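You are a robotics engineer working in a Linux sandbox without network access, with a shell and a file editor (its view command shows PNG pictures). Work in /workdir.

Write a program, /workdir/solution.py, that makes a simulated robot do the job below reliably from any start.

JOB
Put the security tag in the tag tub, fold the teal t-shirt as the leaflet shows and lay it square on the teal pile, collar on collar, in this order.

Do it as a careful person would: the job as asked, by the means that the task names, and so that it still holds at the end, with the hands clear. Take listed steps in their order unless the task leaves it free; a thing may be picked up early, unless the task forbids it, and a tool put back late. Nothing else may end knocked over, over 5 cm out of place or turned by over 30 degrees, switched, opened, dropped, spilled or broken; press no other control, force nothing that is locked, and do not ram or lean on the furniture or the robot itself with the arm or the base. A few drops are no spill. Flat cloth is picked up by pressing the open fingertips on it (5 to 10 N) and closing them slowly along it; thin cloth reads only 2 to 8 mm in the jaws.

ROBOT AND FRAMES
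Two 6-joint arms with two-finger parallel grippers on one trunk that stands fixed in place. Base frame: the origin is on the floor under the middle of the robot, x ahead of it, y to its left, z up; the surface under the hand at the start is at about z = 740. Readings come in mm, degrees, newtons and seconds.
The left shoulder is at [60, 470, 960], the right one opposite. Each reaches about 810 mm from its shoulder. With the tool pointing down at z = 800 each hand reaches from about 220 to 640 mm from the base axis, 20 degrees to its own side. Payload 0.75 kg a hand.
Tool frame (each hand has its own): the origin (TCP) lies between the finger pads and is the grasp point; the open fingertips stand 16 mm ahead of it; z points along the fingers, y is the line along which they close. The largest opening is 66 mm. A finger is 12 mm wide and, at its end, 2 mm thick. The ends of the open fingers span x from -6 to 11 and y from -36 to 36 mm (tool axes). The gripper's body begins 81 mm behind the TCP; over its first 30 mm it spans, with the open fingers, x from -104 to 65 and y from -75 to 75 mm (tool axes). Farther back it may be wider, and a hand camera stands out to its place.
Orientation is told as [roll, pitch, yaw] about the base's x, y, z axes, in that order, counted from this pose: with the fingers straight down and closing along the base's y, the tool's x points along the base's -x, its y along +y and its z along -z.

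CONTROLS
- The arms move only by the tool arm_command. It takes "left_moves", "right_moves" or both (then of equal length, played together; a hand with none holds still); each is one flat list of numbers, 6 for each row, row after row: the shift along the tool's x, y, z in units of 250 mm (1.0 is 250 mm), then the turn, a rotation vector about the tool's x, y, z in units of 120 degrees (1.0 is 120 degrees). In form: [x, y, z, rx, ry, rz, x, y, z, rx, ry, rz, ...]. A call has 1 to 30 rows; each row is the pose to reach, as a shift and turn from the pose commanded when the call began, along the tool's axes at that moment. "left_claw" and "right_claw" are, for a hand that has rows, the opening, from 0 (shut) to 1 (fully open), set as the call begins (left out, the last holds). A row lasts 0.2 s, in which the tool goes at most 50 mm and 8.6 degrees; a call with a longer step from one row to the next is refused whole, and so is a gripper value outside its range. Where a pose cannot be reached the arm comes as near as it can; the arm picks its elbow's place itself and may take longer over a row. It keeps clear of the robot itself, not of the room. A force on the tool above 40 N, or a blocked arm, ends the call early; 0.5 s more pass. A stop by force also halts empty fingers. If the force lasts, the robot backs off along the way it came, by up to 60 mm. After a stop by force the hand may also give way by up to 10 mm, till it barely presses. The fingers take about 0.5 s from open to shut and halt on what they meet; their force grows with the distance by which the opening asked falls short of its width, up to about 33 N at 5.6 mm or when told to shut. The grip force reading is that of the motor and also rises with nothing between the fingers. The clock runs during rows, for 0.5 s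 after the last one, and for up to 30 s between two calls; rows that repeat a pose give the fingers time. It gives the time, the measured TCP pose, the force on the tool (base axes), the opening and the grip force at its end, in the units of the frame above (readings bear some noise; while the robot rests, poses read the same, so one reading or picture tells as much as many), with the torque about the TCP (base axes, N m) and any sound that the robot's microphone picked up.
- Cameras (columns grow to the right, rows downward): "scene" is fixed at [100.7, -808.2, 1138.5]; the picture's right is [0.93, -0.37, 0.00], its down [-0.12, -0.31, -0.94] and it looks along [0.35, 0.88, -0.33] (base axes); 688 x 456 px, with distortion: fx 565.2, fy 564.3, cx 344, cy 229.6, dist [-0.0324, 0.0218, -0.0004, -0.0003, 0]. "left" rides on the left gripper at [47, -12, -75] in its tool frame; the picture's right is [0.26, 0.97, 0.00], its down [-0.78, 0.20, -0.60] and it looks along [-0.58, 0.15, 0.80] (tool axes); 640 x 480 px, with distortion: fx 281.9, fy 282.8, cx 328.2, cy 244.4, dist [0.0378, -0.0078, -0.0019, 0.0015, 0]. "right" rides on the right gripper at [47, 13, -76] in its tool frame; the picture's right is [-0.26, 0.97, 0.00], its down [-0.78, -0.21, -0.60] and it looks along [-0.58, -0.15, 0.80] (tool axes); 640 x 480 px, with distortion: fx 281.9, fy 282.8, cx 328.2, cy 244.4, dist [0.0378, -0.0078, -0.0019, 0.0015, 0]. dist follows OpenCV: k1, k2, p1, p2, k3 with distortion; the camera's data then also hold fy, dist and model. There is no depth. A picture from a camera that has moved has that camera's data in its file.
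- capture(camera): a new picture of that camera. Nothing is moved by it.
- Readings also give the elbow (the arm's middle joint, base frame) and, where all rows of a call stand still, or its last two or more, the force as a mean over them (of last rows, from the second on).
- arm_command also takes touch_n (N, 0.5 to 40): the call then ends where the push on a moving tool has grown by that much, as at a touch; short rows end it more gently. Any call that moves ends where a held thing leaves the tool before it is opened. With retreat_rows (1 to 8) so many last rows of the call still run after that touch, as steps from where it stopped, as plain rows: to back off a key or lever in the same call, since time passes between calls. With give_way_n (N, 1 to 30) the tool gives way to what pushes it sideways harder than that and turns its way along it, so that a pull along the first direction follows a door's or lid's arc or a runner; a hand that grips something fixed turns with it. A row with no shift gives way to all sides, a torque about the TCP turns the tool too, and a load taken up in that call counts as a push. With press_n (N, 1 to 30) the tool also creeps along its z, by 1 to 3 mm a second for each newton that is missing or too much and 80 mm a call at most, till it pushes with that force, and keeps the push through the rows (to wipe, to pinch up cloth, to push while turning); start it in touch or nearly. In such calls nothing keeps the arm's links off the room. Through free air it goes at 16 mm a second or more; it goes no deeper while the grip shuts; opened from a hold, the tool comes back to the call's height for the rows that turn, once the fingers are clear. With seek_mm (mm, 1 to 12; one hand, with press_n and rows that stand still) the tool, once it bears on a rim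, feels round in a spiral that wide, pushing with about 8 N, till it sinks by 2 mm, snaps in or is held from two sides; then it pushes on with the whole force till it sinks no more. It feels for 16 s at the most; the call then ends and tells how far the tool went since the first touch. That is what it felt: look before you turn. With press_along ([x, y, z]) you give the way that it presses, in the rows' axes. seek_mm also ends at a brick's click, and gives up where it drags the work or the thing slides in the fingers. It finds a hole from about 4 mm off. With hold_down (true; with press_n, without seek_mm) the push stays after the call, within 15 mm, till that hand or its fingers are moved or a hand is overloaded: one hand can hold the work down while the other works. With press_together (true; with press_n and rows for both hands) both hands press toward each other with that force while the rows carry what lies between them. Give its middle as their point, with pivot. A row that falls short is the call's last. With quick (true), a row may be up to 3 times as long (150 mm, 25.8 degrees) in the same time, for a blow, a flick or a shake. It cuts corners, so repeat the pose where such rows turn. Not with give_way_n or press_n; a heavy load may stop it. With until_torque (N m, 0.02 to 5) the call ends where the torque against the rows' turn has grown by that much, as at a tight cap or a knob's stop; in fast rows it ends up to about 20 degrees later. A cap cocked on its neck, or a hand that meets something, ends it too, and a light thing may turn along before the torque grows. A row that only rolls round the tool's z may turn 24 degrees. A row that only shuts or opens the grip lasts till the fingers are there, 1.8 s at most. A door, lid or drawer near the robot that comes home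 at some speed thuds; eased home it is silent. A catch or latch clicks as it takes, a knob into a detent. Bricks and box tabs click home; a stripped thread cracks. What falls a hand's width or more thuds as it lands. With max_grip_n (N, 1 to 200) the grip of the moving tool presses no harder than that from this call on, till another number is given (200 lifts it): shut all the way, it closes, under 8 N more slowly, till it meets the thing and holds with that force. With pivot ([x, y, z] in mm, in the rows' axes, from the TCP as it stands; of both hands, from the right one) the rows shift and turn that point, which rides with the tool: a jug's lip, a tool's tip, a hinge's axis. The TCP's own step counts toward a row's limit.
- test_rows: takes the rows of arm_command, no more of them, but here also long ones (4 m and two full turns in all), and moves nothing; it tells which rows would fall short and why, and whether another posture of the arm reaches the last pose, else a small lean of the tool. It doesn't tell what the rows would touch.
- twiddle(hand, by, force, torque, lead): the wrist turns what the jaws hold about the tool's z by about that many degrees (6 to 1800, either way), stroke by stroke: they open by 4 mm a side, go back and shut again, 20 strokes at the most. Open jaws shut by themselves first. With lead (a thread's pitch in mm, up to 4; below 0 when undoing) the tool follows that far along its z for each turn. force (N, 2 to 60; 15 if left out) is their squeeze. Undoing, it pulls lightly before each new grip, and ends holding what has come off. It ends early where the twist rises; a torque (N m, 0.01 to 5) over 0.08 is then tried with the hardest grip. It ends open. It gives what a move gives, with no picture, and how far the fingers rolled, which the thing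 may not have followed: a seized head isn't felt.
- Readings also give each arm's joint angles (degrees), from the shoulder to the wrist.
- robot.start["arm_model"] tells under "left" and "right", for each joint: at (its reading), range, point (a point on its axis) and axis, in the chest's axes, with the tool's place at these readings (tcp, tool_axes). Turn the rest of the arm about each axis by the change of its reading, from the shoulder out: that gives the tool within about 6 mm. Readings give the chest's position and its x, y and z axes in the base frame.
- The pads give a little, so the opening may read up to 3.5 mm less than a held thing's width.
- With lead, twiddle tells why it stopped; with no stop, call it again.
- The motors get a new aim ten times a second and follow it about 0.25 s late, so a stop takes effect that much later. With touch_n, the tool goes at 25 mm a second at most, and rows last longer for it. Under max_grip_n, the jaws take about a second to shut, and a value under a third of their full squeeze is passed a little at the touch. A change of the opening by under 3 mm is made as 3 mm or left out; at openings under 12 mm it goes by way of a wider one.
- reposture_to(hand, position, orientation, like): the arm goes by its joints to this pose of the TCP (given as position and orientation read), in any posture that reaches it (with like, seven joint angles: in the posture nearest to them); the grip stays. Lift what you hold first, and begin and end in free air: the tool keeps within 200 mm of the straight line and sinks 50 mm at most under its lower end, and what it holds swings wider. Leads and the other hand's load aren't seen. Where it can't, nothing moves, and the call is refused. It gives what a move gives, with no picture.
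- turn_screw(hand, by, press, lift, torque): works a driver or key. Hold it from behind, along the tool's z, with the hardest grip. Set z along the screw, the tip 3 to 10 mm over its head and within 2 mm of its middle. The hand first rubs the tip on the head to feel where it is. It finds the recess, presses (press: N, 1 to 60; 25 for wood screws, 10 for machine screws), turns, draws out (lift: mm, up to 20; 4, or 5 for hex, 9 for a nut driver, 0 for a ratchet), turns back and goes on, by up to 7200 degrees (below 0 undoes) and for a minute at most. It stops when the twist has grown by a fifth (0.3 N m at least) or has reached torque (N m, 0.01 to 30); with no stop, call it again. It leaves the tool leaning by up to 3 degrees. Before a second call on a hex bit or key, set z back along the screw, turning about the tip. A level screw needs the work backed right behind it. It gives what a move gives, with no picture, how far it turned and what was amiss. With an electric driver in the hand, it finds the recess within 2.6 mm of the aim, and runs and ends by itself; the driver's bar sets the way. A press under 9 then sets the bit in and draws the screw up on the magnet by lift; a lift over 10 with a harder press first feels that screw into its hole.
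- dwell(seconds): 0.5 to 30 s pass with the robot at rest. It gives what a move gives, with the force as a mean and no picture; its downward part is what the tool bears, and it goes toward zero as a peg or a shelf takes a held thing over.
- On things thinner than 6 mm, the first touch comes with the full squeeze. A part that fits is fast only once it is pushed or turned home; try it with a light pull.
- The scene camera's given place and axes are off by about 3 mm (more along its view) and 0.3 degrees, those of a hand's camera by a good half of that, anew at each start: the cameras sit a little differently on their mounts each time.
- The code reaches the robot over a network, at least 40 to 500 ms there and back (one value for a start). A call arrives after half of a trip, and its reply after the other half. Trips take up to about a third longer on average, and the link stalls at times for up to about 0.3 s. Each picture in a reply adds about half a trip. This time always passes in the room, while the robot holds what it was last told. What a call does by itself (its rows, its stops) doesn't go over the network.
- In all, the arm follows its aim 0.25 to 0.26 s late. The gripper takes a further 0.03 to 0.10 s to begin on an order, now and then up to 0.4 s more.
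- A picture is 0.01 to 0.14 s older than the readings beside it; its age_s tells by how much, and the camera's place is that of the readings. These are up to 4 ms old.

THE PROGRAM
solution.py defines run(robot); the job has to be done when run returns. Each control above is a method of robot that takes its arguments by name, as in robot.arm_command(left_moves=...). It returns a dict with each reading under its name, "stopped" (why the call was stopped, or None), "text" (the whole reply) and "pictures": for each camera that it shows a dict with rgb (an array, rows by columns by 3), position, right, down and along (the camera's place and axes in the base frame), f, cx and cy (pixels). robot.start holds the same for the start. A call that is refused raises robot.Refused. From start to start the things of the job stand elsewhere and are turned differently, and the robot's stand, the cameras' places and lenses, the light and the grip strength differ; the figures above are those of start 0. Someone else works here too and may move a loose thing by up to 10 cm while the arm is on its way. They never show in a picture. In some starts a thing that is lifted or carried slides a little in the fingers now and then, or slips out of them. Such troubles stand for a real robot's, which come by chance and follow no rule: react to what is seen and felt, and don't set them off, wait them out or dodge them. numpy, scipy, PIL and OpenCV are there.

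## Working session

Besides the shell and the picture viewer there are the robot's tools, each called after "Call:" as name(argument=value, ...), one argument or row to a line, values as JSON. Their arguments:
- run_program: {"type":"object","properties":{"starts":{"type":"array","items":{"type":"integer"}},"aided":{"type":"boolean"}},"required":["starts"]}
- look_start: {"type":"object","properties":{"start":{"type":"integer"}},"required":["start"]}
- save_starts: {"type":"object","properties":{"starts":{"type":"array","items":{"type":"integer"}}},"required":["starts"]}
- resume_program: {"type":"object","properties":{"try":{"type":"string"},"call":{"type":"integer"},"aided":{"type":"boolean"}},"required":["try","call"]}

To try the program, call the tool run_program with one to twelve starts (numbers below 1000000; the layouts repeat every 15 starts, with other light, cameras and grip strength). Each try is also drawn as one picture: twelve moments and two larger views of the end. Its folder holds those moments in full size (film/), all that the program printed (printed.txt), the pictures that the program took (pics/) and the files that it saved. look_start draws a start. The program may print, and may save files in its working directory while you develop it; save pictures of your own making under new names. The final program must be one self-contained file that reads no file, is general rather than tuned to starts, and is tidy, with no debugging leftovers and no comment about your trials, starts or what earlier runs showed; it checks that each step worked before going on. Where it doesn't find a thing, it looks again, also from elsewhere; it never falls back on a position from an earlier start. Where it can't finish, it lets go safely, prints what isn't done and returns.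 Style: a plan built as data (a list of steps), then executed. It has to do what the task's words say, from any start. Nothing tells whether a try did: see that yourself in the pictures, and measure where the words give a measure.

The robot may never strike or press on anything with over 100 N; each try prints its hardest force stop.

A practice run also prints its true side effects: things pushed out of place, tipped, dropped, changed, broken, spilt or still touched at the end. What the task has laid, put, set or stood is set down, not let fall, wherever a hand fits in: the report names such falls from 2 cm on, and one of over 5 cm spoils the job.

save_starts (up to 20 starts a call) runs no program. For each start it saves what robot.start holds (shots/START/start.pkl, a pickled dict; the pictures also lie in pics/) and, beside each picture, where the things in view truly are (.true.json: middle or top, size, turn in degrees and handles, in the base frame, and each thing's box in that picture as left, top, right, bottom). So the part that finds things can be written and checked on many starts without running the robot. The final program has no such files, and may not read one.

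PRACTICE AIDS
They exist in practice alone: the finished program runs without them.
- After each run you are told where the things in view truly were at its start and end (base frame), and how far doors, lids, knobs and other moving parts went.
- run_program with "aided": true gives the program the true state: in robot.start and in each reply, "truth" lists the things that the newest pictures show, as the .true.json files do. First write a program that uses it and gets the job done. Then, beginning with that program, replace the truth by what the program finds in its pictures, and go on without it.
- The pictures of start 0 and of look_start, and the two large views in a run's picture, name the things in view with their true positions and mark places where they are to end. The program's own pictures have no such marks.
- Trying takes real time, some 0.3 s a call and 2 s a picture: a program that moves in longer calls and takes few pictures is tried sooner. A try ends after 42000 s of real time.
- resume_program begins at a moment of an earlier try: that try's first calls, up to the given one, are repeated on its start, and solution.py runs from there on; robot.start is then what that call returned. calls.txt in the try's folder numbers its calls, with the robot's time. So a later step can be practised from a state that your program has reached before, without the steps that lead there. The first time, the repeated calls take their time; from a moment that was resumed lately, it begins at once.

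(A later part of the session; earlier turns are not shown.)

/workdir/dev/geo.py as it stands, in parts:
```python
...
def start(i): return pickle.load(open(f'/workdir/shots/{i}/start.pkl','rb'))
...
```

View /workdir/dev/z.png

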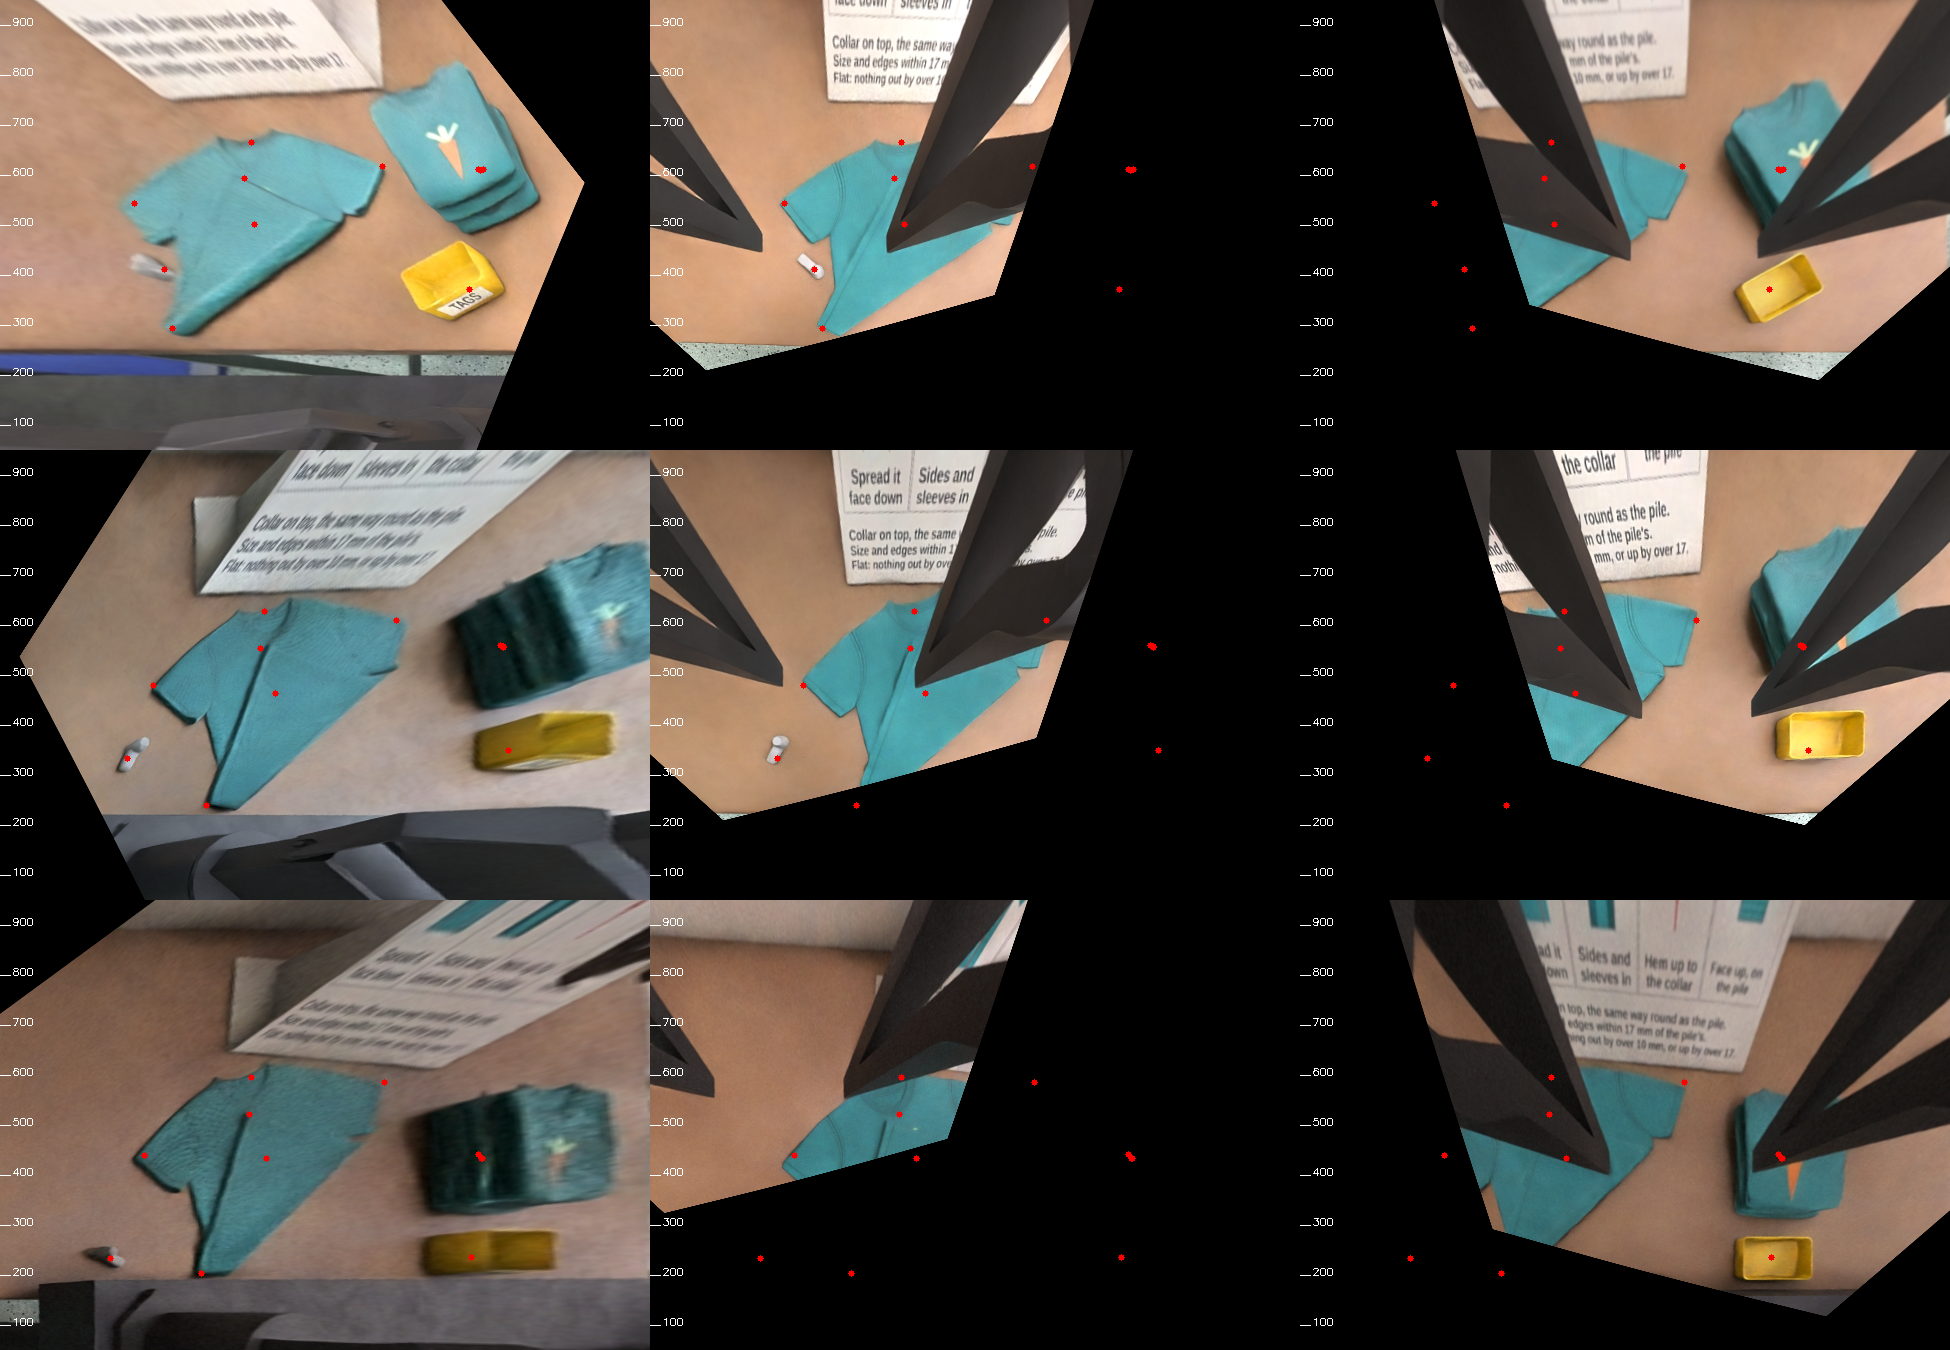

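```bash
cd /workdir; cat > dev/lib0.py <<'E'
import numpy as np, cv2, pickle, time
from scipy.spatial.transform import Rotation as Rot
R0=np.diag([-1.,1.,-1.])
H=('left','right')
def ori(r=0,p=0,y=0): return Rot.from_euler('xyz',[r,p,y],degrees=True).as_matrix()@R0
def rpy(R): return Rot.from_matrix(R@R0).as_euler('xyz',degrees=True)
np.set_printoptions(precision=1,suppress=True,linewidth=200)
class Bot:
    def __init__(s,robot):
        s.r=robot; s.last=robot.start; s.log=[]; s.n=0
        s.cmd={h:s.pose(h) for h in H}
        s.t0=time.time()
    def pose(s,h): return np.array(s.last[h+'_position'],float), ori(*s.last[h+'_orientation'])
    def note(s,tag,rep):
        s.last={**s.last,**rep}
        s.n+=1
        d={k:v for k,v in rep.items() if k!='pictures'}
        d['tag']=tag; d['cmd']=dict(s.cmd); d['pics']={c:{k:v for k,v in p.items()} for c,p in rep.get('pictures',{}).items()}
        s.log.append(d)
    def show(s,tag,hs):
        L=s.last
        for h in hs:
            p,R=s.pose(h)
            print(f"{s.n:3d} t={L['time']:.1f} w={time.time()-s.t0:.0f} {tag} {h[0]} p={p} o={np.array(L[h+'_orientation'])} dp={p-s.cmd[h][0]} dr={np.degrees(Rot.from_matrix(R@s.cmd[h][1].T).as_rotvec())} F={np.array(L[h+'_ft_force'])} g={L[h+'_grip_width']} gf={L[h+'_finger_force']} st={L['stopped']}",flush=True)
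    def rows(s,paths,tag='',claw=None,**kw):
        args=dict(kw)
        for h,pp in paths.items():
            p0,Rc=s.cmd[h]; fl=[]
            for p,R in pp:
                fl+=list(Rc.T@(np.array(p)-p0)/250)+list(np.degrees(Rot.from_matrix(Rc.T@R).as_rotvec())/120)
            args[h+'_moves']=[float(x) for x in fl]
            if claw is not None:
                c=claw.get(h) if isinstance(claw,dict) else claw
                if c is not None: args[h+'_claw']=float(c)
        off={h:s.pose(h)[0]-s.cmd[h][0] for h in paths}
        rep=s.r.arm_command(**args)
        for h,pp in paths.items(): s.cmd[h]=(np.array(pp[-1][0],float),pp[-1][1])
        s.note(tag,rep); s.show(tag,paths)
        if rep['stopped'] or 'press_n' in kw:
            for h in paths: s.cmd[h]=(s.pose(h)[0]-off[h],s.cmd[h][1])
        return rep
    def path(s,ways,tag='',step=40,turn=8,claw=None,hold=0,**kw):
        hs=list(ways); n=len(ways[hs[0]]); out={h:[] for h in hs}; cur={h:s.cmd[h] for h in hs}
        for i in range(n):
            k=1; seg={}
            for h in hs:
                p,R=ways[h][i]; R=cur[h][1] if R is None else R; p=np.array(p,float)
                rv=Rot.from_matrix(R@cur[h][1].T).as_rotvec()
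                seg[h]=(p,R,rv)
                k=max(k,int(np.ceil(np.linalg.norm(p-cur[h][0])/step)),int(np.ceil(np.degrees(np.linalg.norm(rv))/turn)))
            for h in hs:
                p,R,rv=seg[h]
                for j in range(1,k+1): out[h].append((cur[h][0]+(p-cur[h][0])*j/k,Rot.from_rotvec(rv*j/k).as_matrix()@cur[h][1]))
                cur[h]=(p,R)
        for h in hs: out[h]+=[out[h][-1]]*hold
        N=len(out[hs[0]])
        for a in range(0,N,30):
            rep=s.rows({h:out[h][a:a+30] for h in hs},tag,claw,**kw)
            if rep['stopped']: break
        return rep
    def go(s,tag='',**kw):
        ways={h:[kw.pop(h)] for h in H if h in kw}
        return s.path(ways,tag,**kw)
    def still(s,hs,n,tag='',**kw): return s.rows({h:[s.cmd[h]]*n for h in hs},tag,**kw)
    def cap(s,*cams,tag=''):
        for c in cams:
            rep=s.r.capture(camera=c); s.note('cap '+c+' '+tag,rep)
        print(f"{s.n:3d} cap {cams} {tag} w={time.time()-s.t0:.0f}")
        return rep
    def shirt(s):
        for d in [s.last]:
            for t in d.get('truth',[]) if not isinstance(d.get('truth'),dict) else d['truth']['things']:
                if t['name']=='teal t-shirt': return t
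    def save(s):
        pickle.dump(s.log,open('log.pkl','wb'))
E
cat > dev/e1.py <<'E'
def run(robot):
    b=Bot(robot)
    try:
        print(robot.start['truth'])
        rep=b.go('up',left=((350,250,1150),ori(0,0,0)),right=((350,-50,1150),ori(0,0,0)))
        print(rep.keys(), rep['pictures'].keys()); print(rep['text'])
        b.cap('left','right')
        b.go('up2',left=((380,200,1250),ori(0,-10,0)),right=((380,-50,1250),ori(0,-10,0)))
        b.cap('left','right')
        b.go('v',left=((400,330,1000),ori(0,0,-30)),right=((450,-50,1000),ori(0,0,45)))
        b.cap('left','right')
        b.go('v',left=((400,400,1000),ori(0,0,-30)),right=((560,150,900),ori(0,0,45)))
        b.cap('right')
        b.go('v',right=((572,158,800),ori(0,0,45)),claw=0.5)
        b.cap('right')
        rep=b.go('touch',right=((572,158,735),ori(0,0,45)),step=5,touch_n=4)
        print(rep['text'])
        b.cap('right')
        rep=b.still(['right'],5,'press',press_n=7)
        print(rep['text'])
        b.cap('right')
        rep=b.still(['right'],8,'shut',press_n=7,claw=0,max_grip_n=30)
        print(rep['text'])
        b.cap('right')
        b.go('lift',right=((560,150,820),ori(0,0,45)),step=15)
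        b.cap('right','scene')
        b.path({'right':[((520,115,890),None),((445,47,925),None),((370,-10,890),None),((320,-50,820),None),((305,-62,775),None)]},'unfold',step=20)
        b.cap('right','scene')
        b.still(['right'],3,'open',claw=0.6)
        b.go('up',right=((305,-62,850),None),step=15)
        b.go('up2',left=((380,200,1250),ori(0,-10,0)),right=((380,-50,1250),ori(0,-10,0)),claw=1)
        b.cap('left','right','scene')
        print(b.last['truth'])
    finally: b.save()
E
cat dev/lib0.py dev/e1.py > solution.py
```

```text
(no output)
```

Call:
run_program(
  starts=[0],
  aided=true,
)

```text
start 0: the program ran to its end; ended at 34 s after 31 calls; force stops 0; side effects: none; picture: runs/002_start0/film.png
truly, at the start (base frame, mm): security tag middle [411.0, 321.0, 751.0], turned -129.0 degrees; tag tub top [371.0, -288.0, 744.0], turned -61.0 degrees; teal t-shirt middle [501.0, 142.0, 744.0], its own corners (two of the hem, then the upper outer ends) [[294.0, 305.0, 745.0], [593.0, 162.0, 747.0], [618.0, -115.0, 743.0], [543.0, 382.0, 741.0]], the middle of its top edge [666.0, 147.0, 742.0], 75% lying open; tag tub middle [371.0, -288.0, 760.0], turned -61.0 degrees; folded teal t-shirt middle [610.0, -310.0, 792.0], turned -62.0 degrees; folded teal t-shirt middle [612.0, -307.0, 771.0], turned -61.0 degrees; folded teal t-shirt middle [611.0, -316.0, 750.0], turned -64.0 degrees
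truly, at the end (base frame, mm): security tag middle [411.0, 321.0, 751.0], turned -129.0 degrees; tag tub top [371.0, -288.0, 744.0], turned -61.0 degrees; teal t-shirt middle [501.0, 142.0, 744.0], its own corners (two of the hem, then the upper outer ends) [[294.0, 305.0, 745.0], [593.0, 162.0, 747.0], [618.0, -115.0, 743.0], [543.0, 382.0, 741.0]], the middle of its top edge [666.0, 147.0, 742.0], 75% lying open
9.1 11.4] g=0.0 gf=25.6 st=None
time: 17.4
left_position: [351.7, 395.9, 899.5]
left_orientation: [-4.1, 6.1, -30.1]
left_ft_force: [2.7, -0.6, 0.1]
left_mean force: [1.68, -0.46, -0.02]
left_wrist_torque: [0.06, -0.05, -0.01]
left_grip_width: 66.0
left_finger_force: 0.1
left_joint angles: [12.9, 2.3, 0.0, 119.9, 2.3, 64.9, -18.1]
left_elbow: [130.1, 453.9, 1257.1]
right_position: [399.9, -0.9, 756.6]
right_orientation: [6.9, 6.1, 44.3]
right_ft_force: [8.0, 9.1, 11.4]
right_mean force: [9.75, 11.15, 7.27]
right_wrist_torque: [-0.36, 0.17, -0.05]
right_grip_width: 0.0
right_finger_force: 25.6
right_joint angles: [51.4, 69.6, 0.0, 31.0, 7.6, 84.7, 6.4]
right_elbow: [248.2, -234.2, 1008.9]
right joints allow a turn about the tool's z of: [170.0, -180.0]
chest position: [-0.2, -0.1, 960.0]
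chest axes: [[1.0, 0.0, 0.0003], [0.0, 1.0, 0.0001], [-0.0003, -0.0001, 1.0]]
 19 cap ('right',)  w=39
 20 t=19.4 w=40 lift r p=[394.9  -7.4 777.8] o=[ 6.8  7.5 44.6] dp=[-165.1 -157.4  -42.2] dr=[-0.5 10.1 -0.8] F=[14.4 19.4 -5.1] g=0.0 gf=26.0 st=None
 22 cap ('right', 'scene')  w=45
 23 t=25.2 w=49 unfold r p=[ 180.8 -191.   848.3] o=[ 6.9  6.  44.9] dp=[-124.2 -129.    73.3] dr=[ 0.6  9.1 -0.5] F=[5.8 6.3 0.5] g=0.0 gf=25.4 st=None
 25 cap ('right', 'scene')  w=55
 26 t=28.1 w=56 open r p=[ 180.8 -190.9  848.6] o=[ 6.9  6.  44.9] dp=[-124.2 -128.9   73.6] dr=[ 0.6  9.1 -0.5] F=[-0.7  0.   1.8] g=40.0 gf=0.0 st=None
 27 t=29.9 w=57 up r p=[ 185.  -196.   916.2] o=[ 6.8  6.9 45.4] dp=[-120.  -134.    66.2] dr=[-0.1  9.7 -0. ] F=[-1.   0.1 -5.5] g=40.0 gf=0.1 st=None
 28 t=32.5 w=59 up2 l p=[ 360.7  236.3 1103.6] o=[-0.3 -1.  -5.7] dp=[ -19.3   36.3 -146.4] dr=[ 0.1  9.  -5.7] F=[-6.7  7.3 -4.9] g=66.0 gf=0.2 st=None
 28 t=32.5 w=59 up2 r p=[ 293.4 -188.3 1215.5] o=[ 1.5  1.5 10.4] dp=[ -86.6 -138.3  -34.5] dr=[ 0.5 11.6 10.5] F=[ -8.3  -8.7 -11.4] g=66.0 gf=0.1 st=None
 31 cap ('left', 'right', 'scene')  w=67
[{'name': 'security tag', 'centre': [411.0, 321.0, 751.0], 'size': [60.0, 25.0, 23.0], 'yaw': -129.0, 'tilt': 0, 'foot_top_z': [740.0, 763.0]}, {'name': 'tag tub', 'top': [371.0, -288.0, 744.0], 'size': [124.0, 74.0], 'yaw': -61.0}, {'name': 'teal t-shirt', 'centre': [501.0, 142.0, 744.0], 'corners': [[690.0, 96.0, 742.0], [532.0, 388.0, 742.0], [276.0, 265.0, 751.0], [609.0, -124.0, 743.0]], 'top_z': 758.0, 'own_corners': [[294.0, 305.0, 745.0], [593.0, 162.0, 747.0], [618.0, -115.0, 743.0], [543.0, 382.0, 741.0]], 'lies_open': 0.75, 'neck': [666.0, 147.0, 742.0]}]
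```

```bash
cd /workdir; ls runs/002_start0 runs/002_start0/*/ | head -70; cut -c1-220 runs/002_start0/printed.txt | grep -v -E '^(left|right|chest|time)' | head -40; head -12 runs/002_start0/calls.txt | cut -c1-250
```

```text
runs/002_start0:
calls.txt
film
film.png
log.pkl
pics
printed.txt
solution.py

runs/002_start0/film/:
00_0s.png
01_6s.png
02_12s.png
03_12s.png
04_17s.png
05_20s.png
06_25s.png
07_26s.png
08_32s.png
09_32s.png
10_34s.png
11_34s.png

runs/002_start0/pics/:
000_left.json
000_left.png
000_right.json
000_right.png
000_scene.json
000_scene.png
002_left.json
002_left.png
003_right.json
003_right.png
005_left.json
005_left.png
006_right.json
006_right.png
009_left.json
009_left.png
010_right.json
010_right.png
012_right.json
012_right.png
014_right.json
014_right.png
017_right.json
017_right.png
019_right.json
019_right.png
022_right.json
022_right.png
024_right.json
024_right.png
025_scene.json
025_scene.png
028_right.json
028_right.png
029_scene.json
029_scene.png
034_left.json
034_left.png
035_right.json
035_right.png
036_scene.json
036_scene.png
[{'name': 'security tag', 'centre': [411.0, 321.0, 751.0], 'size': [60.0, 25.0, 23.0], 'yaw': -129.0, 'tilt': 0, 'foot_top_z': [740.0, 763.0]}, {'name': 'tag tub', 'top': [371.0, -288.0, 744.0], 'size': [124.0, 74.0], 'y
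  1 t=1.4 w=1 up l p=[ 350.4  258.  1117.2] o=[0.2 0.4 0. ] dp=[  0.4   8.  -32.8] dr=[ 0.2  0.4 -0. ] F=[-6.6  6.  -5.9] g=66.0 gf=0.0 st=None
  1 t=1.4 w=1 up r p=[ 346.3  -67.  1107.9] o=[-0.3  0.2  0.3] dp=[ -3.7 -17.  -42.1] dr=[-0.3  0.2  0.3] F=[-3.8 -6.8 -1.4] g=66.0 gf=0.0 st=None
dict_keys(['stopped', 'text', 'time', 'left_position', 'left_orientation', 'left_ft_force', 'left_wrist_torque', 'left_grip_width', 'left_finger_force', 'left_joint angles', 'left_elbow', 'right_position', 'right_orienta
  3 cap ('left', 'right')  w=6
  4 t=3.2 w=7 up2 l p=[ 359.8  240.  1149.9] o=[ 0.3 -2.9 -0.2] dp=[ -20.2   40.  -100.1] dr=[ 0.3  7.1 -0.2] F=[-6.8  6.1 -7.5] g=66.0 gf=0.2 st=None
  4 t=3.2 w=7 up2 r p=[ 346.4  -67.3 1109.1] o=[-0.3  0.1  0.3] dp=[ -33.6  -17.3 -140.9] dr=[-0.3 10.1  0.3] F=[-2.8 -4.  -1.2] g=66.0 gf=0.0 st=None
  6 cap ('left', 'right')  w=11
  7 t=6.5 w=13 v l p=[353.  366.7 905.8] o=[ -3.5   5.3 -30. ] dp=[-47.   36.7 -94.2] dr=[-0.4  6.3  0.2] F=[ 0.3 -1.3  4.3] g=66.0 gf=0.0 st=None
  7 t=6.5 w=13 v r p=[371.9 -65.3 854.4] o=[ 6.9  7.1 45.5] dp=[ -78.1  -15.3 -145.6] dr=[-0.2  9.9  0.1] F=[-4.3 -3.6  2.6] g=66.0 gf=0.1 st=None
  9 cap ('left', 'right')  w=19
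 10 t=8.8 w=20 v l p=[351.6 395.4 899.5] o=[ -4.    6.1 -30.1] dp=[ -48.4   -4.6 -100.5] dr=[-0.4  7.3  0.1] F=[ 8.4 -2.9 -2.5] g=66.0 gf=0.0 st=None
 10 t=8.8 w=20 v r p=[403.2  -1.6 811.2] o=[ 7.   7.4 45.7] dp=[-156.8 -151.6  -88.8] dr=[-0.3 10.2  0.2] F=[ -7.  -10.    1.4] g=66.0 gf=0.1 st=None
 11 cap ('right',)  w=23
 12 t=10.4 w=24 v r p=[403.9   1.2 781.6] o=[ 7.   6.5 45. ] dp=[-168.1 -156.8  -18.4] dr=[ 0.4  9.5 -0.4] F=[0.7 1.6 3.5] g=33.0 gf=0.0 st=None
 13 cap ('right',)  w=26
 14 t=12.2 w=27 touch r p=[400.7   0.  773.7] o=[ 6.9  7.1 45.1] dp=[-171.3 -158.    38.7] dr=[-0.2  9.9 -0.3] F=[ -9.7 -11.8   1.2] g=33.0 gf=0.0 st=stopped in row 3 (right hand): the force on the tool changed by as muc
stopped in row 3 (right hand): the force on the tool changed by as much as was asked; the commanded pose now lies on the row's line, as far along as the tool got
 15 cap ('right',)  w=30
 16 t=14.4 w=32 press r p=[401.4   1.1 764.2] o=[ 6.9  6.5 44.8] dp=[-167.4 -155.7  -27.9] dr=[ 0.3  9.5 -0.6] F=[-6.4 -7.1  3.3] g=33.0 gf=0.0 st=None
 17 cap ('right',)  w=34
 18 t=17.4 w=36 shut r p=[399.9  -0.9 756.6] o=[ 6.9  6.1 44.3] dp=[-169.6 -158.8  -26. ] dr=[ 0.6  9.2 -1.1] F=[ 8.   9.1 11.4] g=0.0 gf=25.6 st=None
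 19 cap ('right',)  w=39
 20 t=19.4 w=40 lift r p=[394.9  -7.4 777.8] o=[ 6.8  7.5 44.6] dp=[-165.1 -157.4  -42.2] dr=[-0.5 10.1 -0.8] F=[14.4 19.4 -5.1] g=0.0 gf=26.0 st=None
 22 cap ('right', 'scene')  w=45
 23 t=25.2 w=49 unfold r p=[ 180.8 -191.   848.3] o=[ 6.9  6.  44.9] dp=[-124.2 -129.    73.3] dr=[ 0.6  9.1 -0.5] F=[5.8 6.3 0.5] g=0.0 gf=25.4 st=None
 25 cap ('right', 'scene')  w=55
 26 t=28.1 w=56 open r p=[ 180.8 -190.9  848.6] o=[ 6.9  6.  44.9] dp=[-124.2 -128.9   73.6] dr=[ 0.6  9.1 -0.5] F=[-0.7  0.   1.8] g=40.0 gf=0.0 st=None
 27 t=29.9 w=57 up r p=[ 185.  -196.   916.2] o=[ 6.8  6.9 45.4] dp=[-120.  -134.    66.2] dr=[-0.1  9.7 -0. ] F=[-1.   0.1 -5.5] g=40.0 gf=0.1 st=None
 28 t=32.5 w=59 up2 l p=[ 360.7  236.3 1103.6] o=[-0.3 -1.  -5.7] dp=[ -19.3   36.3 -146.4] dr=[ 0.1  9.  -5.7] F=[-6.7  7.3 -4.9] g=66.0 gf=0.2 st=None
 28 t=32.5 w=59 up2 r p=[ 293.4 -188.3 1215.5] o=[ 1.5  1.5 10.4] dp=[ -86.6 -138.3  -34.5] dr=[ 0.5 11.6 10.5] F=[ -8.3  -8.7 -11.4] g=66.0 gf=0.1 st=None
 31 cap ('left', 'right', 'scene')  w=67
[{'name': 'security tag', 'centre': [411.0, 321.0, 751.0], 'size': [60.0, 25.0, 23.0], 'yaw': -129.0, 'tilt': 0, 'foot_top_z': [740.0, 763.0]}, {'name': 'tag tub', 'top': [371.0, -288.0, 744.0], 'size': [124.0, 74.0], 'y
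1 1.4 s arm_command
2 1.7 s capture
3 2.1 s capture
4 3.2 s arm_command
5 3.5 s capture
6 3.9 s capture
7 6.5 s arm_command
8 6.8 s capture
9 7.2 s capture
10 8.8 s arm_command
11 9.1 s capture
12 10.4 s arm_command
```

View /workdir/runs/002_start0/film.png

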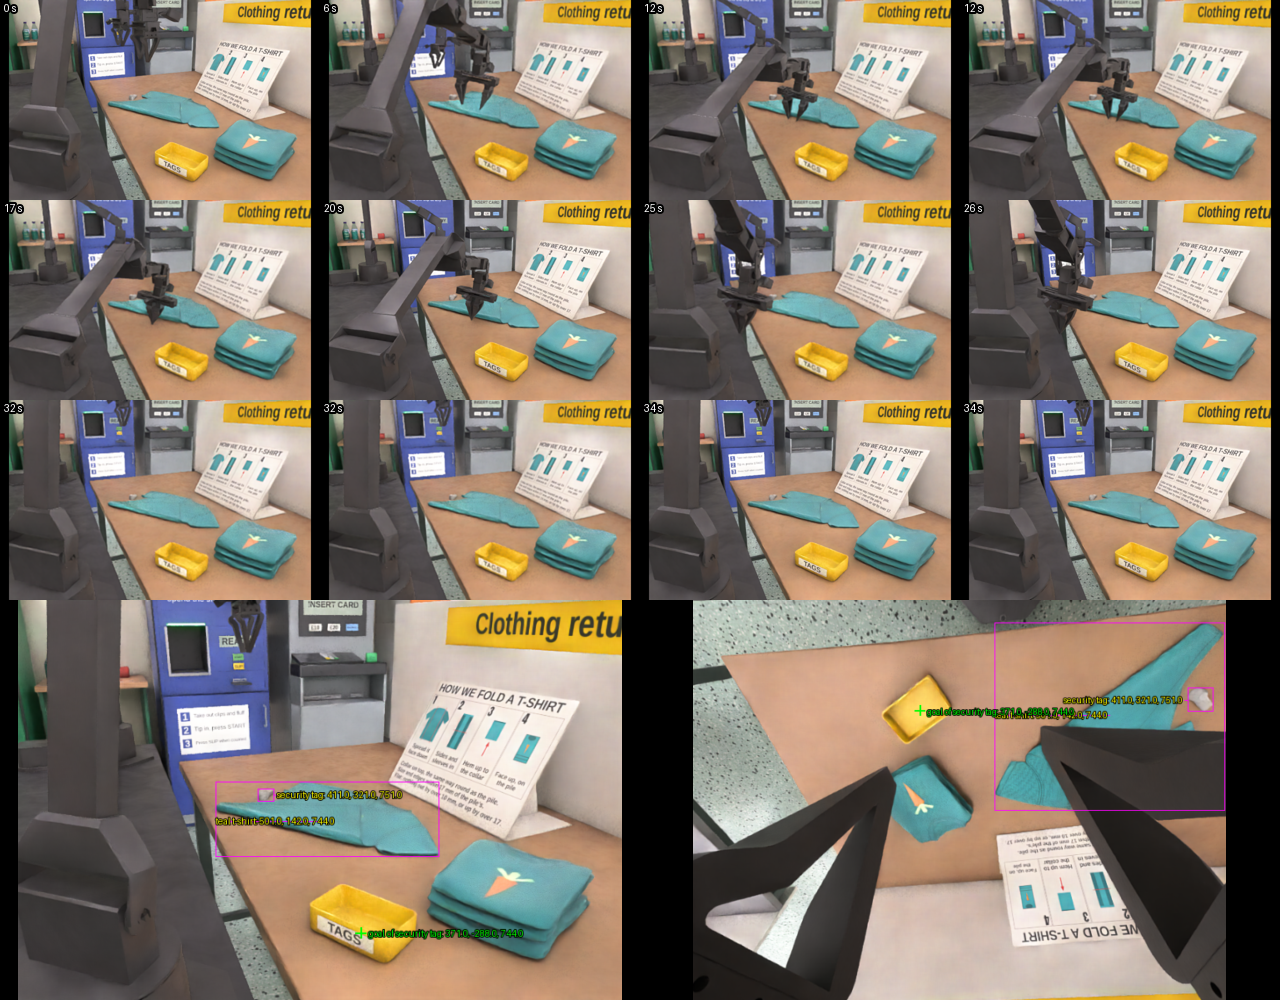

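```bash
cd /workdir; python3 -c "
import pickle
L=pickle.load(open('runs/002_start0/log.pkl','rb'))
for i in [0,3,9,13,15]:
    print(i,L[i]['tag'],[l for l in L[i]['text'].split('\n') if not l.startswith(('left_','right_','chest'))], [k for k in L[i] if not k.startswith(('left_','right_','chest'))])
print(L[1].keys())
"
cat > dev/kin.py <<'E'
import numpy as np
from scipy.spatial.transform import Rotation as Rot
R0=np.diag([-1.,1.,-1.])
SH={'left':np.array([60.,470,960]),'right':np.array([60.,-470,960])}
L1,L2,L3,BEND=305.9,300.,200.,11.3
def ik(h,p,R):
    w=np.array(p)-R[:,2]*L3-SH[h]
    az=np.arctan2(w[1],w[0]); r=np.hypot(w[0],w[1]); d=np.linalg.norm(w)
    c1=(L1*L1+d*d-L2*L2)/(2*L1*d); c2=(L2*L2+d*d-L1*L1)/(2*L2*d)
    if c1>1: return None
    base=np.arctan2(r,w[2]); a1=base-np.arccos(c1); a2=base+np.arccos(c2)
    j2=np.degrees(a1)-BEND; j4=np.degrees(a2)-j2
    f=np.array([np.sin(a2)*np.cos(az),np.sin(a2)*np.sin(az),np.cos(a2)])
    j6=np.degrees(np.arccos(np.clip(f@R[:,2],-1,1)))
    return np.degrees(az),j2,j4,j6
if __name__=='__main__':
    import pickle
    for d in pickle.load(open('/workdir/runs/002_start0/log.pkl','rb'))[::4]:
        for h in SH:
            if h+'_position' in d:
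                R=Rot.from_euler('xyz',d[h+'_orientation'],degrees=True).as_matrix()@R0
                print(h,np.round(ik(h,d[h+'_position'],R) or [0],1),d[h+'_joint angles'])
    for z in [752,800,850,900,1000,1100,1200,1250]:
        out=[]
        for t in [0,10,20,30,45,60,75,90]:
            R=Rot.from_euler('y',-t,degrees=True).as_matrix()@R0
            ok=[r for r in range(100,850,5) if (q:=ik('left',[60+r,470,z],R)) and q[1]<68 and q[2]>25 and q[2]<176 and q[3]<124]
            out.append(f'{t}:{min(ok)}-{max(ok)}' if ok else '-')
        print(z,out)
E
python3 dev/kin.py
```

```text
0 up ['time: 1.4', 'right hand out of reach, approached as far as the arm can: row 3 (row 3: the arm is stretched; short by 12.0 mm and 0.0 degrees)', "left joints allow a turn about the tool's z of: [210.0, -130.0]", "right joints allow a turn about the tool's z of: [120.0, -230.0]"] ['stopped', 'text', 'time', 'right hand out of reach, approached as far as the arm can', "left joints allow a turn about the tool's z of", "right joints allow a turn about the tool's z of", 'truth', 'tag', 'cmd', 'pics']
3 up2 ['time: 3.2', 'right hand out of reach, approached as far as the arm can: row 1 (row 1: joint 5 at its end (1 is at the shoulder); short by 34.0 mm and 3.0 degrees)', "left joints allow a turn about the tool's z of: [210.0, -130.0]", "right joints allow a turn about the tool's z of: [120.0, -230.0]"] ['stopped', 'text', 'time', 'right hand out of reach, approached as far as the arm can', "left joints allow a turn about the tool's z of", "right joints allow a turn about the tool's z of", 'truth', 'tag', 'cmd', 'pics']
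9 v ['time: 8.8', 'right hand out of reach, approached as far as the arm can: row 3 (row 3: joint 2 at its end (1 is at the shoulder); short by 25.0 mm and 0.0 degrees)', "left joints allow a turn about the tool's z of: [150.0, -190.0]", "right joints allow a turn about the tool's z of: [160.0, -180.0]"] ['stopped', 'text', 'time', 'right hand out of reach, approached as far as the arm can', "left joints allow a turn about the tool's z of", "right joints allow a turn about the tool's z of", 'truth', 'tag', 'cmd', 'pics']
13 touch ['time: 12.2', "right joints allow a turn about the tool's z of: [160.0, -180.0]", "stopped in row 3 (right hand): the force on the tool changed by as much as was asked; the commanded pose now lies on the row's line, as far along as the tool got"] ['stopped', 'text', 'time', "right joints allow a turn about the tool's z of", 'stopped in row 3 (right hand)', 'truth', 'tag', 'cmd', 'pics']
15 press ['time: 14.4', "right joints allow a turn about the tool's z of: [160.0, -180.0]"] ['stopped', 'text', 'time', "right joints allow a turn about the tool's z of", 'truth', 'tag', 'cmd', 'pics']
dict_keys(['stopped', 'text', 'taken', 'truth', 'tag', 'cmd', 'pics'])
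left [-36.1   1.3  77.4 101.7] [36.1, 1.4, 0.0, 77.3, 0.1, 101.7, 36.0]
right [ 54.6  41.6  15.4 123.4] [54.6, 41.8, 0.0, 15.2, 0.0, 123.5, 54.2]
752 ['0:100-590', '10:115-625', '20:150-655', '30:175-685', '45:190-715', '60:100-720', '75:100-700', '90:360-640']
800 ['0:100-600', '10:110-630', '20:145-665', '30:180-695', '45:225-730', '60:100-750', '75:100-740', '90:100-705']
850 ['0:100-590', '10:100-625', '20:100-660', '30:155-695', '45:220-740', '60:255-765', '75:100-770', '90:100-745']
900 ['0:100-585', '10:100-620', '20:100-655', '30:100-690', '45:100-735', '60:100-770', '75:100-785', '90:100-775']
1000 ['0:100-550', '10:100-585', '20:100-625', '30:100-660', '45:145-710', '60:175-755', '75:195-785', '90:100-800']
1100 ['0:100-495', '10:100-530', '20:100-570', '30:100-610', '45:145-670', '60:175-720', '75:195-760', '90:200-785']
1200 ['0:110-385', '10:100-445', '20:100-490', '30:100-535', '45:145-605', '60:175-665', '75:195-715', '90:200-750']
1250 ['-', '10:125-375', '20:100-430', '30:100-480', '45:145-560', '60:175-630', '75:195-685', '90:200-725']
```

```bash
cd /workdir; cat >> dev/lib0.py <<'E'
SH={'left':np.array([60.,470,960]),'right':np.array([60.,-470,960])}
L1,L2,L3,BEND=305.9,300.,200.,11.3
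def ik(h,p,R):
    w=np.array(p)-R[:,2]*L3-SH[h]
    az=np.arctan2(w[1],w[0]); r=np.hypot(w[0],w[1]); d=np.linalg.norm(w)
    c1=(L1*L1+d*d-L2*L2)/(2*L1*d); c2=(L2*L2+d*d-L1*L1)/(2*L2*d)
    if c1>1: return None
    base=np.arctan2(r,w[2]); a1=base-np.arccos(c1); a2=base+np.arccos(c2)
    j2=np.degrees(a1)-BEND; j4=np.degrees(a2)-j2
    f=np.array([np.sin(a2)*np.cos(az),np.sin(a2)*np.sin(az),np.cos(a2)])
    j6=np.degrees(np.arccos(np.clip(f@R[:,2],-1,1)))
    return np.degrees(az),j2,j4,j6
def okay(h,p,R):
    q=ik(h,p,R); return q is not None and q[1]<67 and 25<q[2]<174 and q[3]<121
def azim(h,p): return np.degrees(np.arctan2(p[1]-SH[h][1],p[0]-SH[h][0]))
def lean(h,p,yaw,least=0):
    a=np.radians(azim(h,p)); ax=np.array([np.sin(a),-np.cos(a),0])
    for t in np.arange(least,80,1.):
        R=Rot.from_rotvec(ax*np.radians(t)).as_matrix()@ori(0,0,yaw)
        if okay(h,p,R): return R
    raise Exception(f'unreachable {h} {p}')
def pitched(h,p,yaw,least=0):
    for t in np.arange(least,60,1.):
        for sg in (1,-1):
            R=ori(0,-t*sg,yaw)
            if okay(h,p,R): return R
    raise Exception(f'unreachable {h} {p}')
E
python3 - <<'E'
s=open('/workdir/dev/lib0.py').read()
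s=s.replace("""        if rep['stopped'] or 'press_n' in kw:""","""        short='out of reach' in rep['text']
        if short: print([l for l in rep['text'].split('\\n') if 'out of reach' in l])
        if rep['stopped'] or 'press_n' in kw or short:""")
s=s.replace("s.cmd[h]=(s.pose(h)[0]-off[h],s.cmd[h][1])","s.cmd[h]=(s.pose(h)[0]-off[h],s.pose(h)[1] if short else s.cmd[h][1])")
s=s.replace("st={L['stopped']}","{str(L['stopped'])[:60] if L['stopped'] else ''}")
s=s.replace("""    def shirt(s):
        for d in [s.last]:
            for t in d.get('truth',[]) if not isinstance(d.get('truth'),dict) else d['truth']['things']:
                if t['name']=='teal t-shirt': return t""","""    def shirt(s):
        for t in s.last.get('truth',[]):
            if t['name']=='teal t-shirt':
                print('SHIRT',t['own_corners'],'neck',t['neck'],'top',t['top_z'],'open',t['lies_open']); return t""")
open('/workdir/dev/lib0.py','w').write(s)
E
cat > dev/e2.py <<'E'
def run(robot):
    b=Bot(robot)
    try:
        P=np.array([560,147,0.]); yaw=-33
        R=ori(0,-12,yaw)
        b.go('v',left=(P+[0,0,900],R),right=((330,-200,1000),ori(0,-20,50)),claw={'left':0.5})
        b.cap('left')
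        b.go('v',left=(P+[0,0,790],R),step=20)
        b.cap('left')
        b.go('v',left=(P+[0,0,770],R),step=10)
        rep=b.still(['left'],6,'press',press_n=6)
        b.cap('left')
        rep=b.still(['left'],8,'shut',press_n=6,claw=0,max_grip_n=30)
        b.cap('left')
        b.go('lift',left=(P+[-10,-10,810],R),step=15)
        b.cap('left','scene','right'); b.shirt()
        pts=[(520,115,870),(445,47,900),(370,-10,870),(325,-45,810),(312,-55,772)]
        b.path({'left':[(p,R) for p in pts[:2]]},'unfold',step=20)
        b.cap('scene'); b.shirt()
        b.path({'left':[(p,lean('left',p,yaw,12)) for p in pts[2:]]},'unfold',step=20)
        b.cap('left','scene'); b.shirt()
        b.still(['left'],3,'open',claw=0.6)
        b.go('up',left=((312,-55,850),None),step=15)
        b.go('up2',left=((380,250,1150),ori(0,-15,-20)),right=((350,-80,1100),ori(0,-15,20)),claw=1)
        b.cap('left','right','scene'); b.shirt()
    finally: b.save()
E
cat dev/lib0.py dev/e2.py > solution.py
cat > dev/sheet.py <<'E'
import sys,glob,cv2,numpy as np,os
d=sorted(glob.glob(f'/workdir/runs/{int(sys.argv[1]):03d}_*'))[0]
fs=sorted(glob.glob(d+'/pics/*.png'))
sel=sys.argv[2] if len(sys.argv)>2 else '3:'
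if ':' in sel: fs=eval(f'fs[{sel}]')
else: fs=[fs[int(i)] for i in sel.split(',')]
cols=int(sys.argv[3]) if len(sys.argv)>3 else 4
W=int(sys.argv[4]) if len(sys.argv)>4 else 400
ims=[]
for f in fs:
    im=cv2.imread(f)
    if 'scene' not in f: im=im[::-1,::-1]
    im=cv2.resize(im,(W,W*3//4),interpolation=cv2.INTER_AREA).copy()
    cv2.putText(im,os.path.basename(f)[:-4],(3,14),0,0.5,(0,0,255),1); ims.append(im)
while len(ims)%cols: ims.append(ims[0]*0)
cv2.imwrite('/workdir/dev/z.png',np.vstack([np.hstack(ims[i:i+cols]) for i in range(0,len(ims),cols)]))
print(d,len(fs))
E
```

```text
(no output)
```

Call:
run_program(
  starts=[0],
  aided=true,
)

```text
start 0: the program ran to its end; ended at 34 s after 24 calls; force stops 0; side effects: none; picture: runs/003_start0/film.png
truly, at the start (base frame, mm): security tag middle [411.0, 321.0, 751.0], turned -129.0 degrees; tag tub top [371.0, -288.0, 744.0], turned -61.0 degrees; teal t-shirt middle [501.0, 142.0, 744.0], its own corners (two of the hem, then the upper outer ends) [[294.0, 305.0, 745.0], [593.0, 162.0, 747.0], [618.0, -115.0, 743.0], [543.0, 382.0, 741.0]], the middle of its top edge [666.0, 147.0, 742.0], 75% lying open; tag tub middle [371.0, -288.0, 760.0], turned -61.0 degrees; folded teal t-shirt middle [610.0, -310.0, 792.0], turned -62.0 degrees; folded teal t-shirt middle [612.0, -307.0, 771.0], turned -61.0 degrees; folded teal t-shirt middle [611.0, -316.0, 750.0], turned -64.0 degrees
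truly, at the end (base frame, mm): security tag middle [411.0, 321.0, 751.0], turned -129.0 degrees; teal t-shirt middle [476.0, 111.0, 743.0], its own corners (two of the hem, then the upper outer ends) [[382.0, 219.0, 757.0], [338.0, -27.0, 748.0], [623.0, -117.0, 741.0], [542.0, 374.0, 742.0]], the middle of its top edge [666.0, 143.0, 742.0], 91% lying open; tag tub middle [371.0, -288.0, 760.0], turned -61.0 degrees
97.9  999.1] o=[  0.  -19.7  49.8] dp=[-0.1  2.1 -0.9] dr=[-0.2  0.2 -0.2] F=[5.8 7.1 2.4] g=66.0 gf=0.0 
  2 cap ('left',)  w=4
  3 t=4.5 w=5 v l p=[561.4 144.  794.9] o=[ -0.1 -12.3 -32.8] dp=[ 1.4 -3.   4.9] dr=[-0.2 -0.2  0.2] F=[ 1.3 -1.2  3.4] g=33.0 gf=0.0 
  4 cap ('left',)  w=8
  5 t=6.1 w=9 v l p=[561.5 144.  774.6] o=[ -0.2 -12.3 -32.8] dp=[ 1.5 -3.   4.6] dr=[-0.3 -0.1  0.2] F=[-0.5 -1.1  2.8] g=33.0 gf=0.0 
  6 t=8.0 w=20 press l p=[564.  142.7 759.9] o=[ -0.2 -12.3 -32.8] dp=[  4.   -4.3 -10.1] dr=[-0.3 -0.1  0.2] F=[-12.1   7.7   8.3] g=32.9 gf=0.0 
  7 cap ('left',)  w=26
  8 t=15.6 w=147 shut l p=[566.6 142.2 759.9] o=[  0.  -12.7 -32.9] dp=[ 4.1 -3.5  4.6] dr=[-0.4 -0.6  0.1] F=[-11.8   8.5   8.2] g=5.1 gf=6.6 
  9 cap ('left',)  w=154
 10 t=17.6 w=192 lift l p=[549.3 139.  791.8] o=[  0.1 -10.8 -32.9] dp=[ -0.7   2.  -18.2] dr=[0.7 1.  0.1] F=[ 14.9 -10.4  -5.7] g=4.7 gf=5.5 
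 13 cap ('left', 'scene', 'right')  w=222
SHIRT [[304.0, 305.0, 744.0], [567.0, 157.0, 768.0], [626.0, -106.0, 741.0], [554.0, 376.0, 741.0]] neck [665.0, 143.0, 742.0] top 788.0 open 0.71
 14 t=21.6 w=250 unfold l p=[442.8  48.7 879.8] o=[  0.8 -10.4 -33.2] dp=[ -2.2   1.7 -20.2] dr=[ 1.5  0.9 -0. ] F=[ 6.7 -5.7 -4.3] g=4.6 gf=5.6 
 15 cap ('scene',)  w=256
SHIRT [[373.0, 290.0, 751.0], [459.0, 67.0, 856.0], [626.0, -106.0, 741.0], [554.0, 376.0, 741.0]] neck [665.0, 143.0, 742.0] top 874.0 open 0.73
 16 t=25.4 w=284 unfold l p=[315.5 -50.1 765.3] o=[ -5.3 -10.1 -32.6] dp=[ 3.5  4.9 -6.7] dr=[ 0.9 -0.4  0. ] F=[-5.2 12.   3.1] g=4.7 gf=5.0 
 18 cap ('left', 'scene')  w=297
SHIRT [[382.0, 219.0, 757.0], [335.0, -36.0, 748.0], [623.0, -117.0, 741.0], [542.0, 374.0, 742.0]] neck [666.0, 143.0, 742.0] top 771.0 open 0.91
 19 t=27.8 w=312 open l p=[314.5 -52.3 766.2] o=[ -5.4 -10.1 -32.6] dp=[ 2.5  2.7 -5.8] dr=[ 0.8 -0.4 -0. ] F=[-3.2  8.9  3.1] g=39.7 gf=0.1 
 20 t=29.8 w=324 up l p=[312.2 -48.5 825.8] o=[ -4.5  -8.7 -32.7] dp=[  0.2   6.5 -24.2] dr=[2.3 0.3 0. ] F=[ 1.   0.1 -6.7] g=39.7 gf=0.1 
 21 t=32.9 w=326 up2 l p=[ 378.1  248.2 1136.2] o=[  0.4 -14.1 -20.3] dp=[ -1.9  -1.8 -13.8] dr=[ 0.7  0.7 -0.2] F=[ 0.  -0.8 -4.8] g=65.7 gf=0.1 
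 21 t=32.9 w=326 up2 r p=[ 350.4  -84.  1100.6] o=[ -0.1 -14.8  20.1] dp=[ 0.4 -4.   0.6] dr=[-0.2  0.2  0.1] F=[-5.4 -9.7 -5.8] g=66.0 gf=0.0 
 24 cap ('left', 'right', 'scene')  w=334
SHIRT [[382.0, 219.0, 757.0], [338.0, -27.0, 748.0], [623.0, -117.0, 741.0], [542.0, 374.0, 742.0]] neck [666.0, 143.0, 742.0] top 773.0 open 0.91
```

```bash
cd /workdir; python3 dev/sheet.py 3 3: 4 480
```

```text
/workdir/runs/003_start0 13
```

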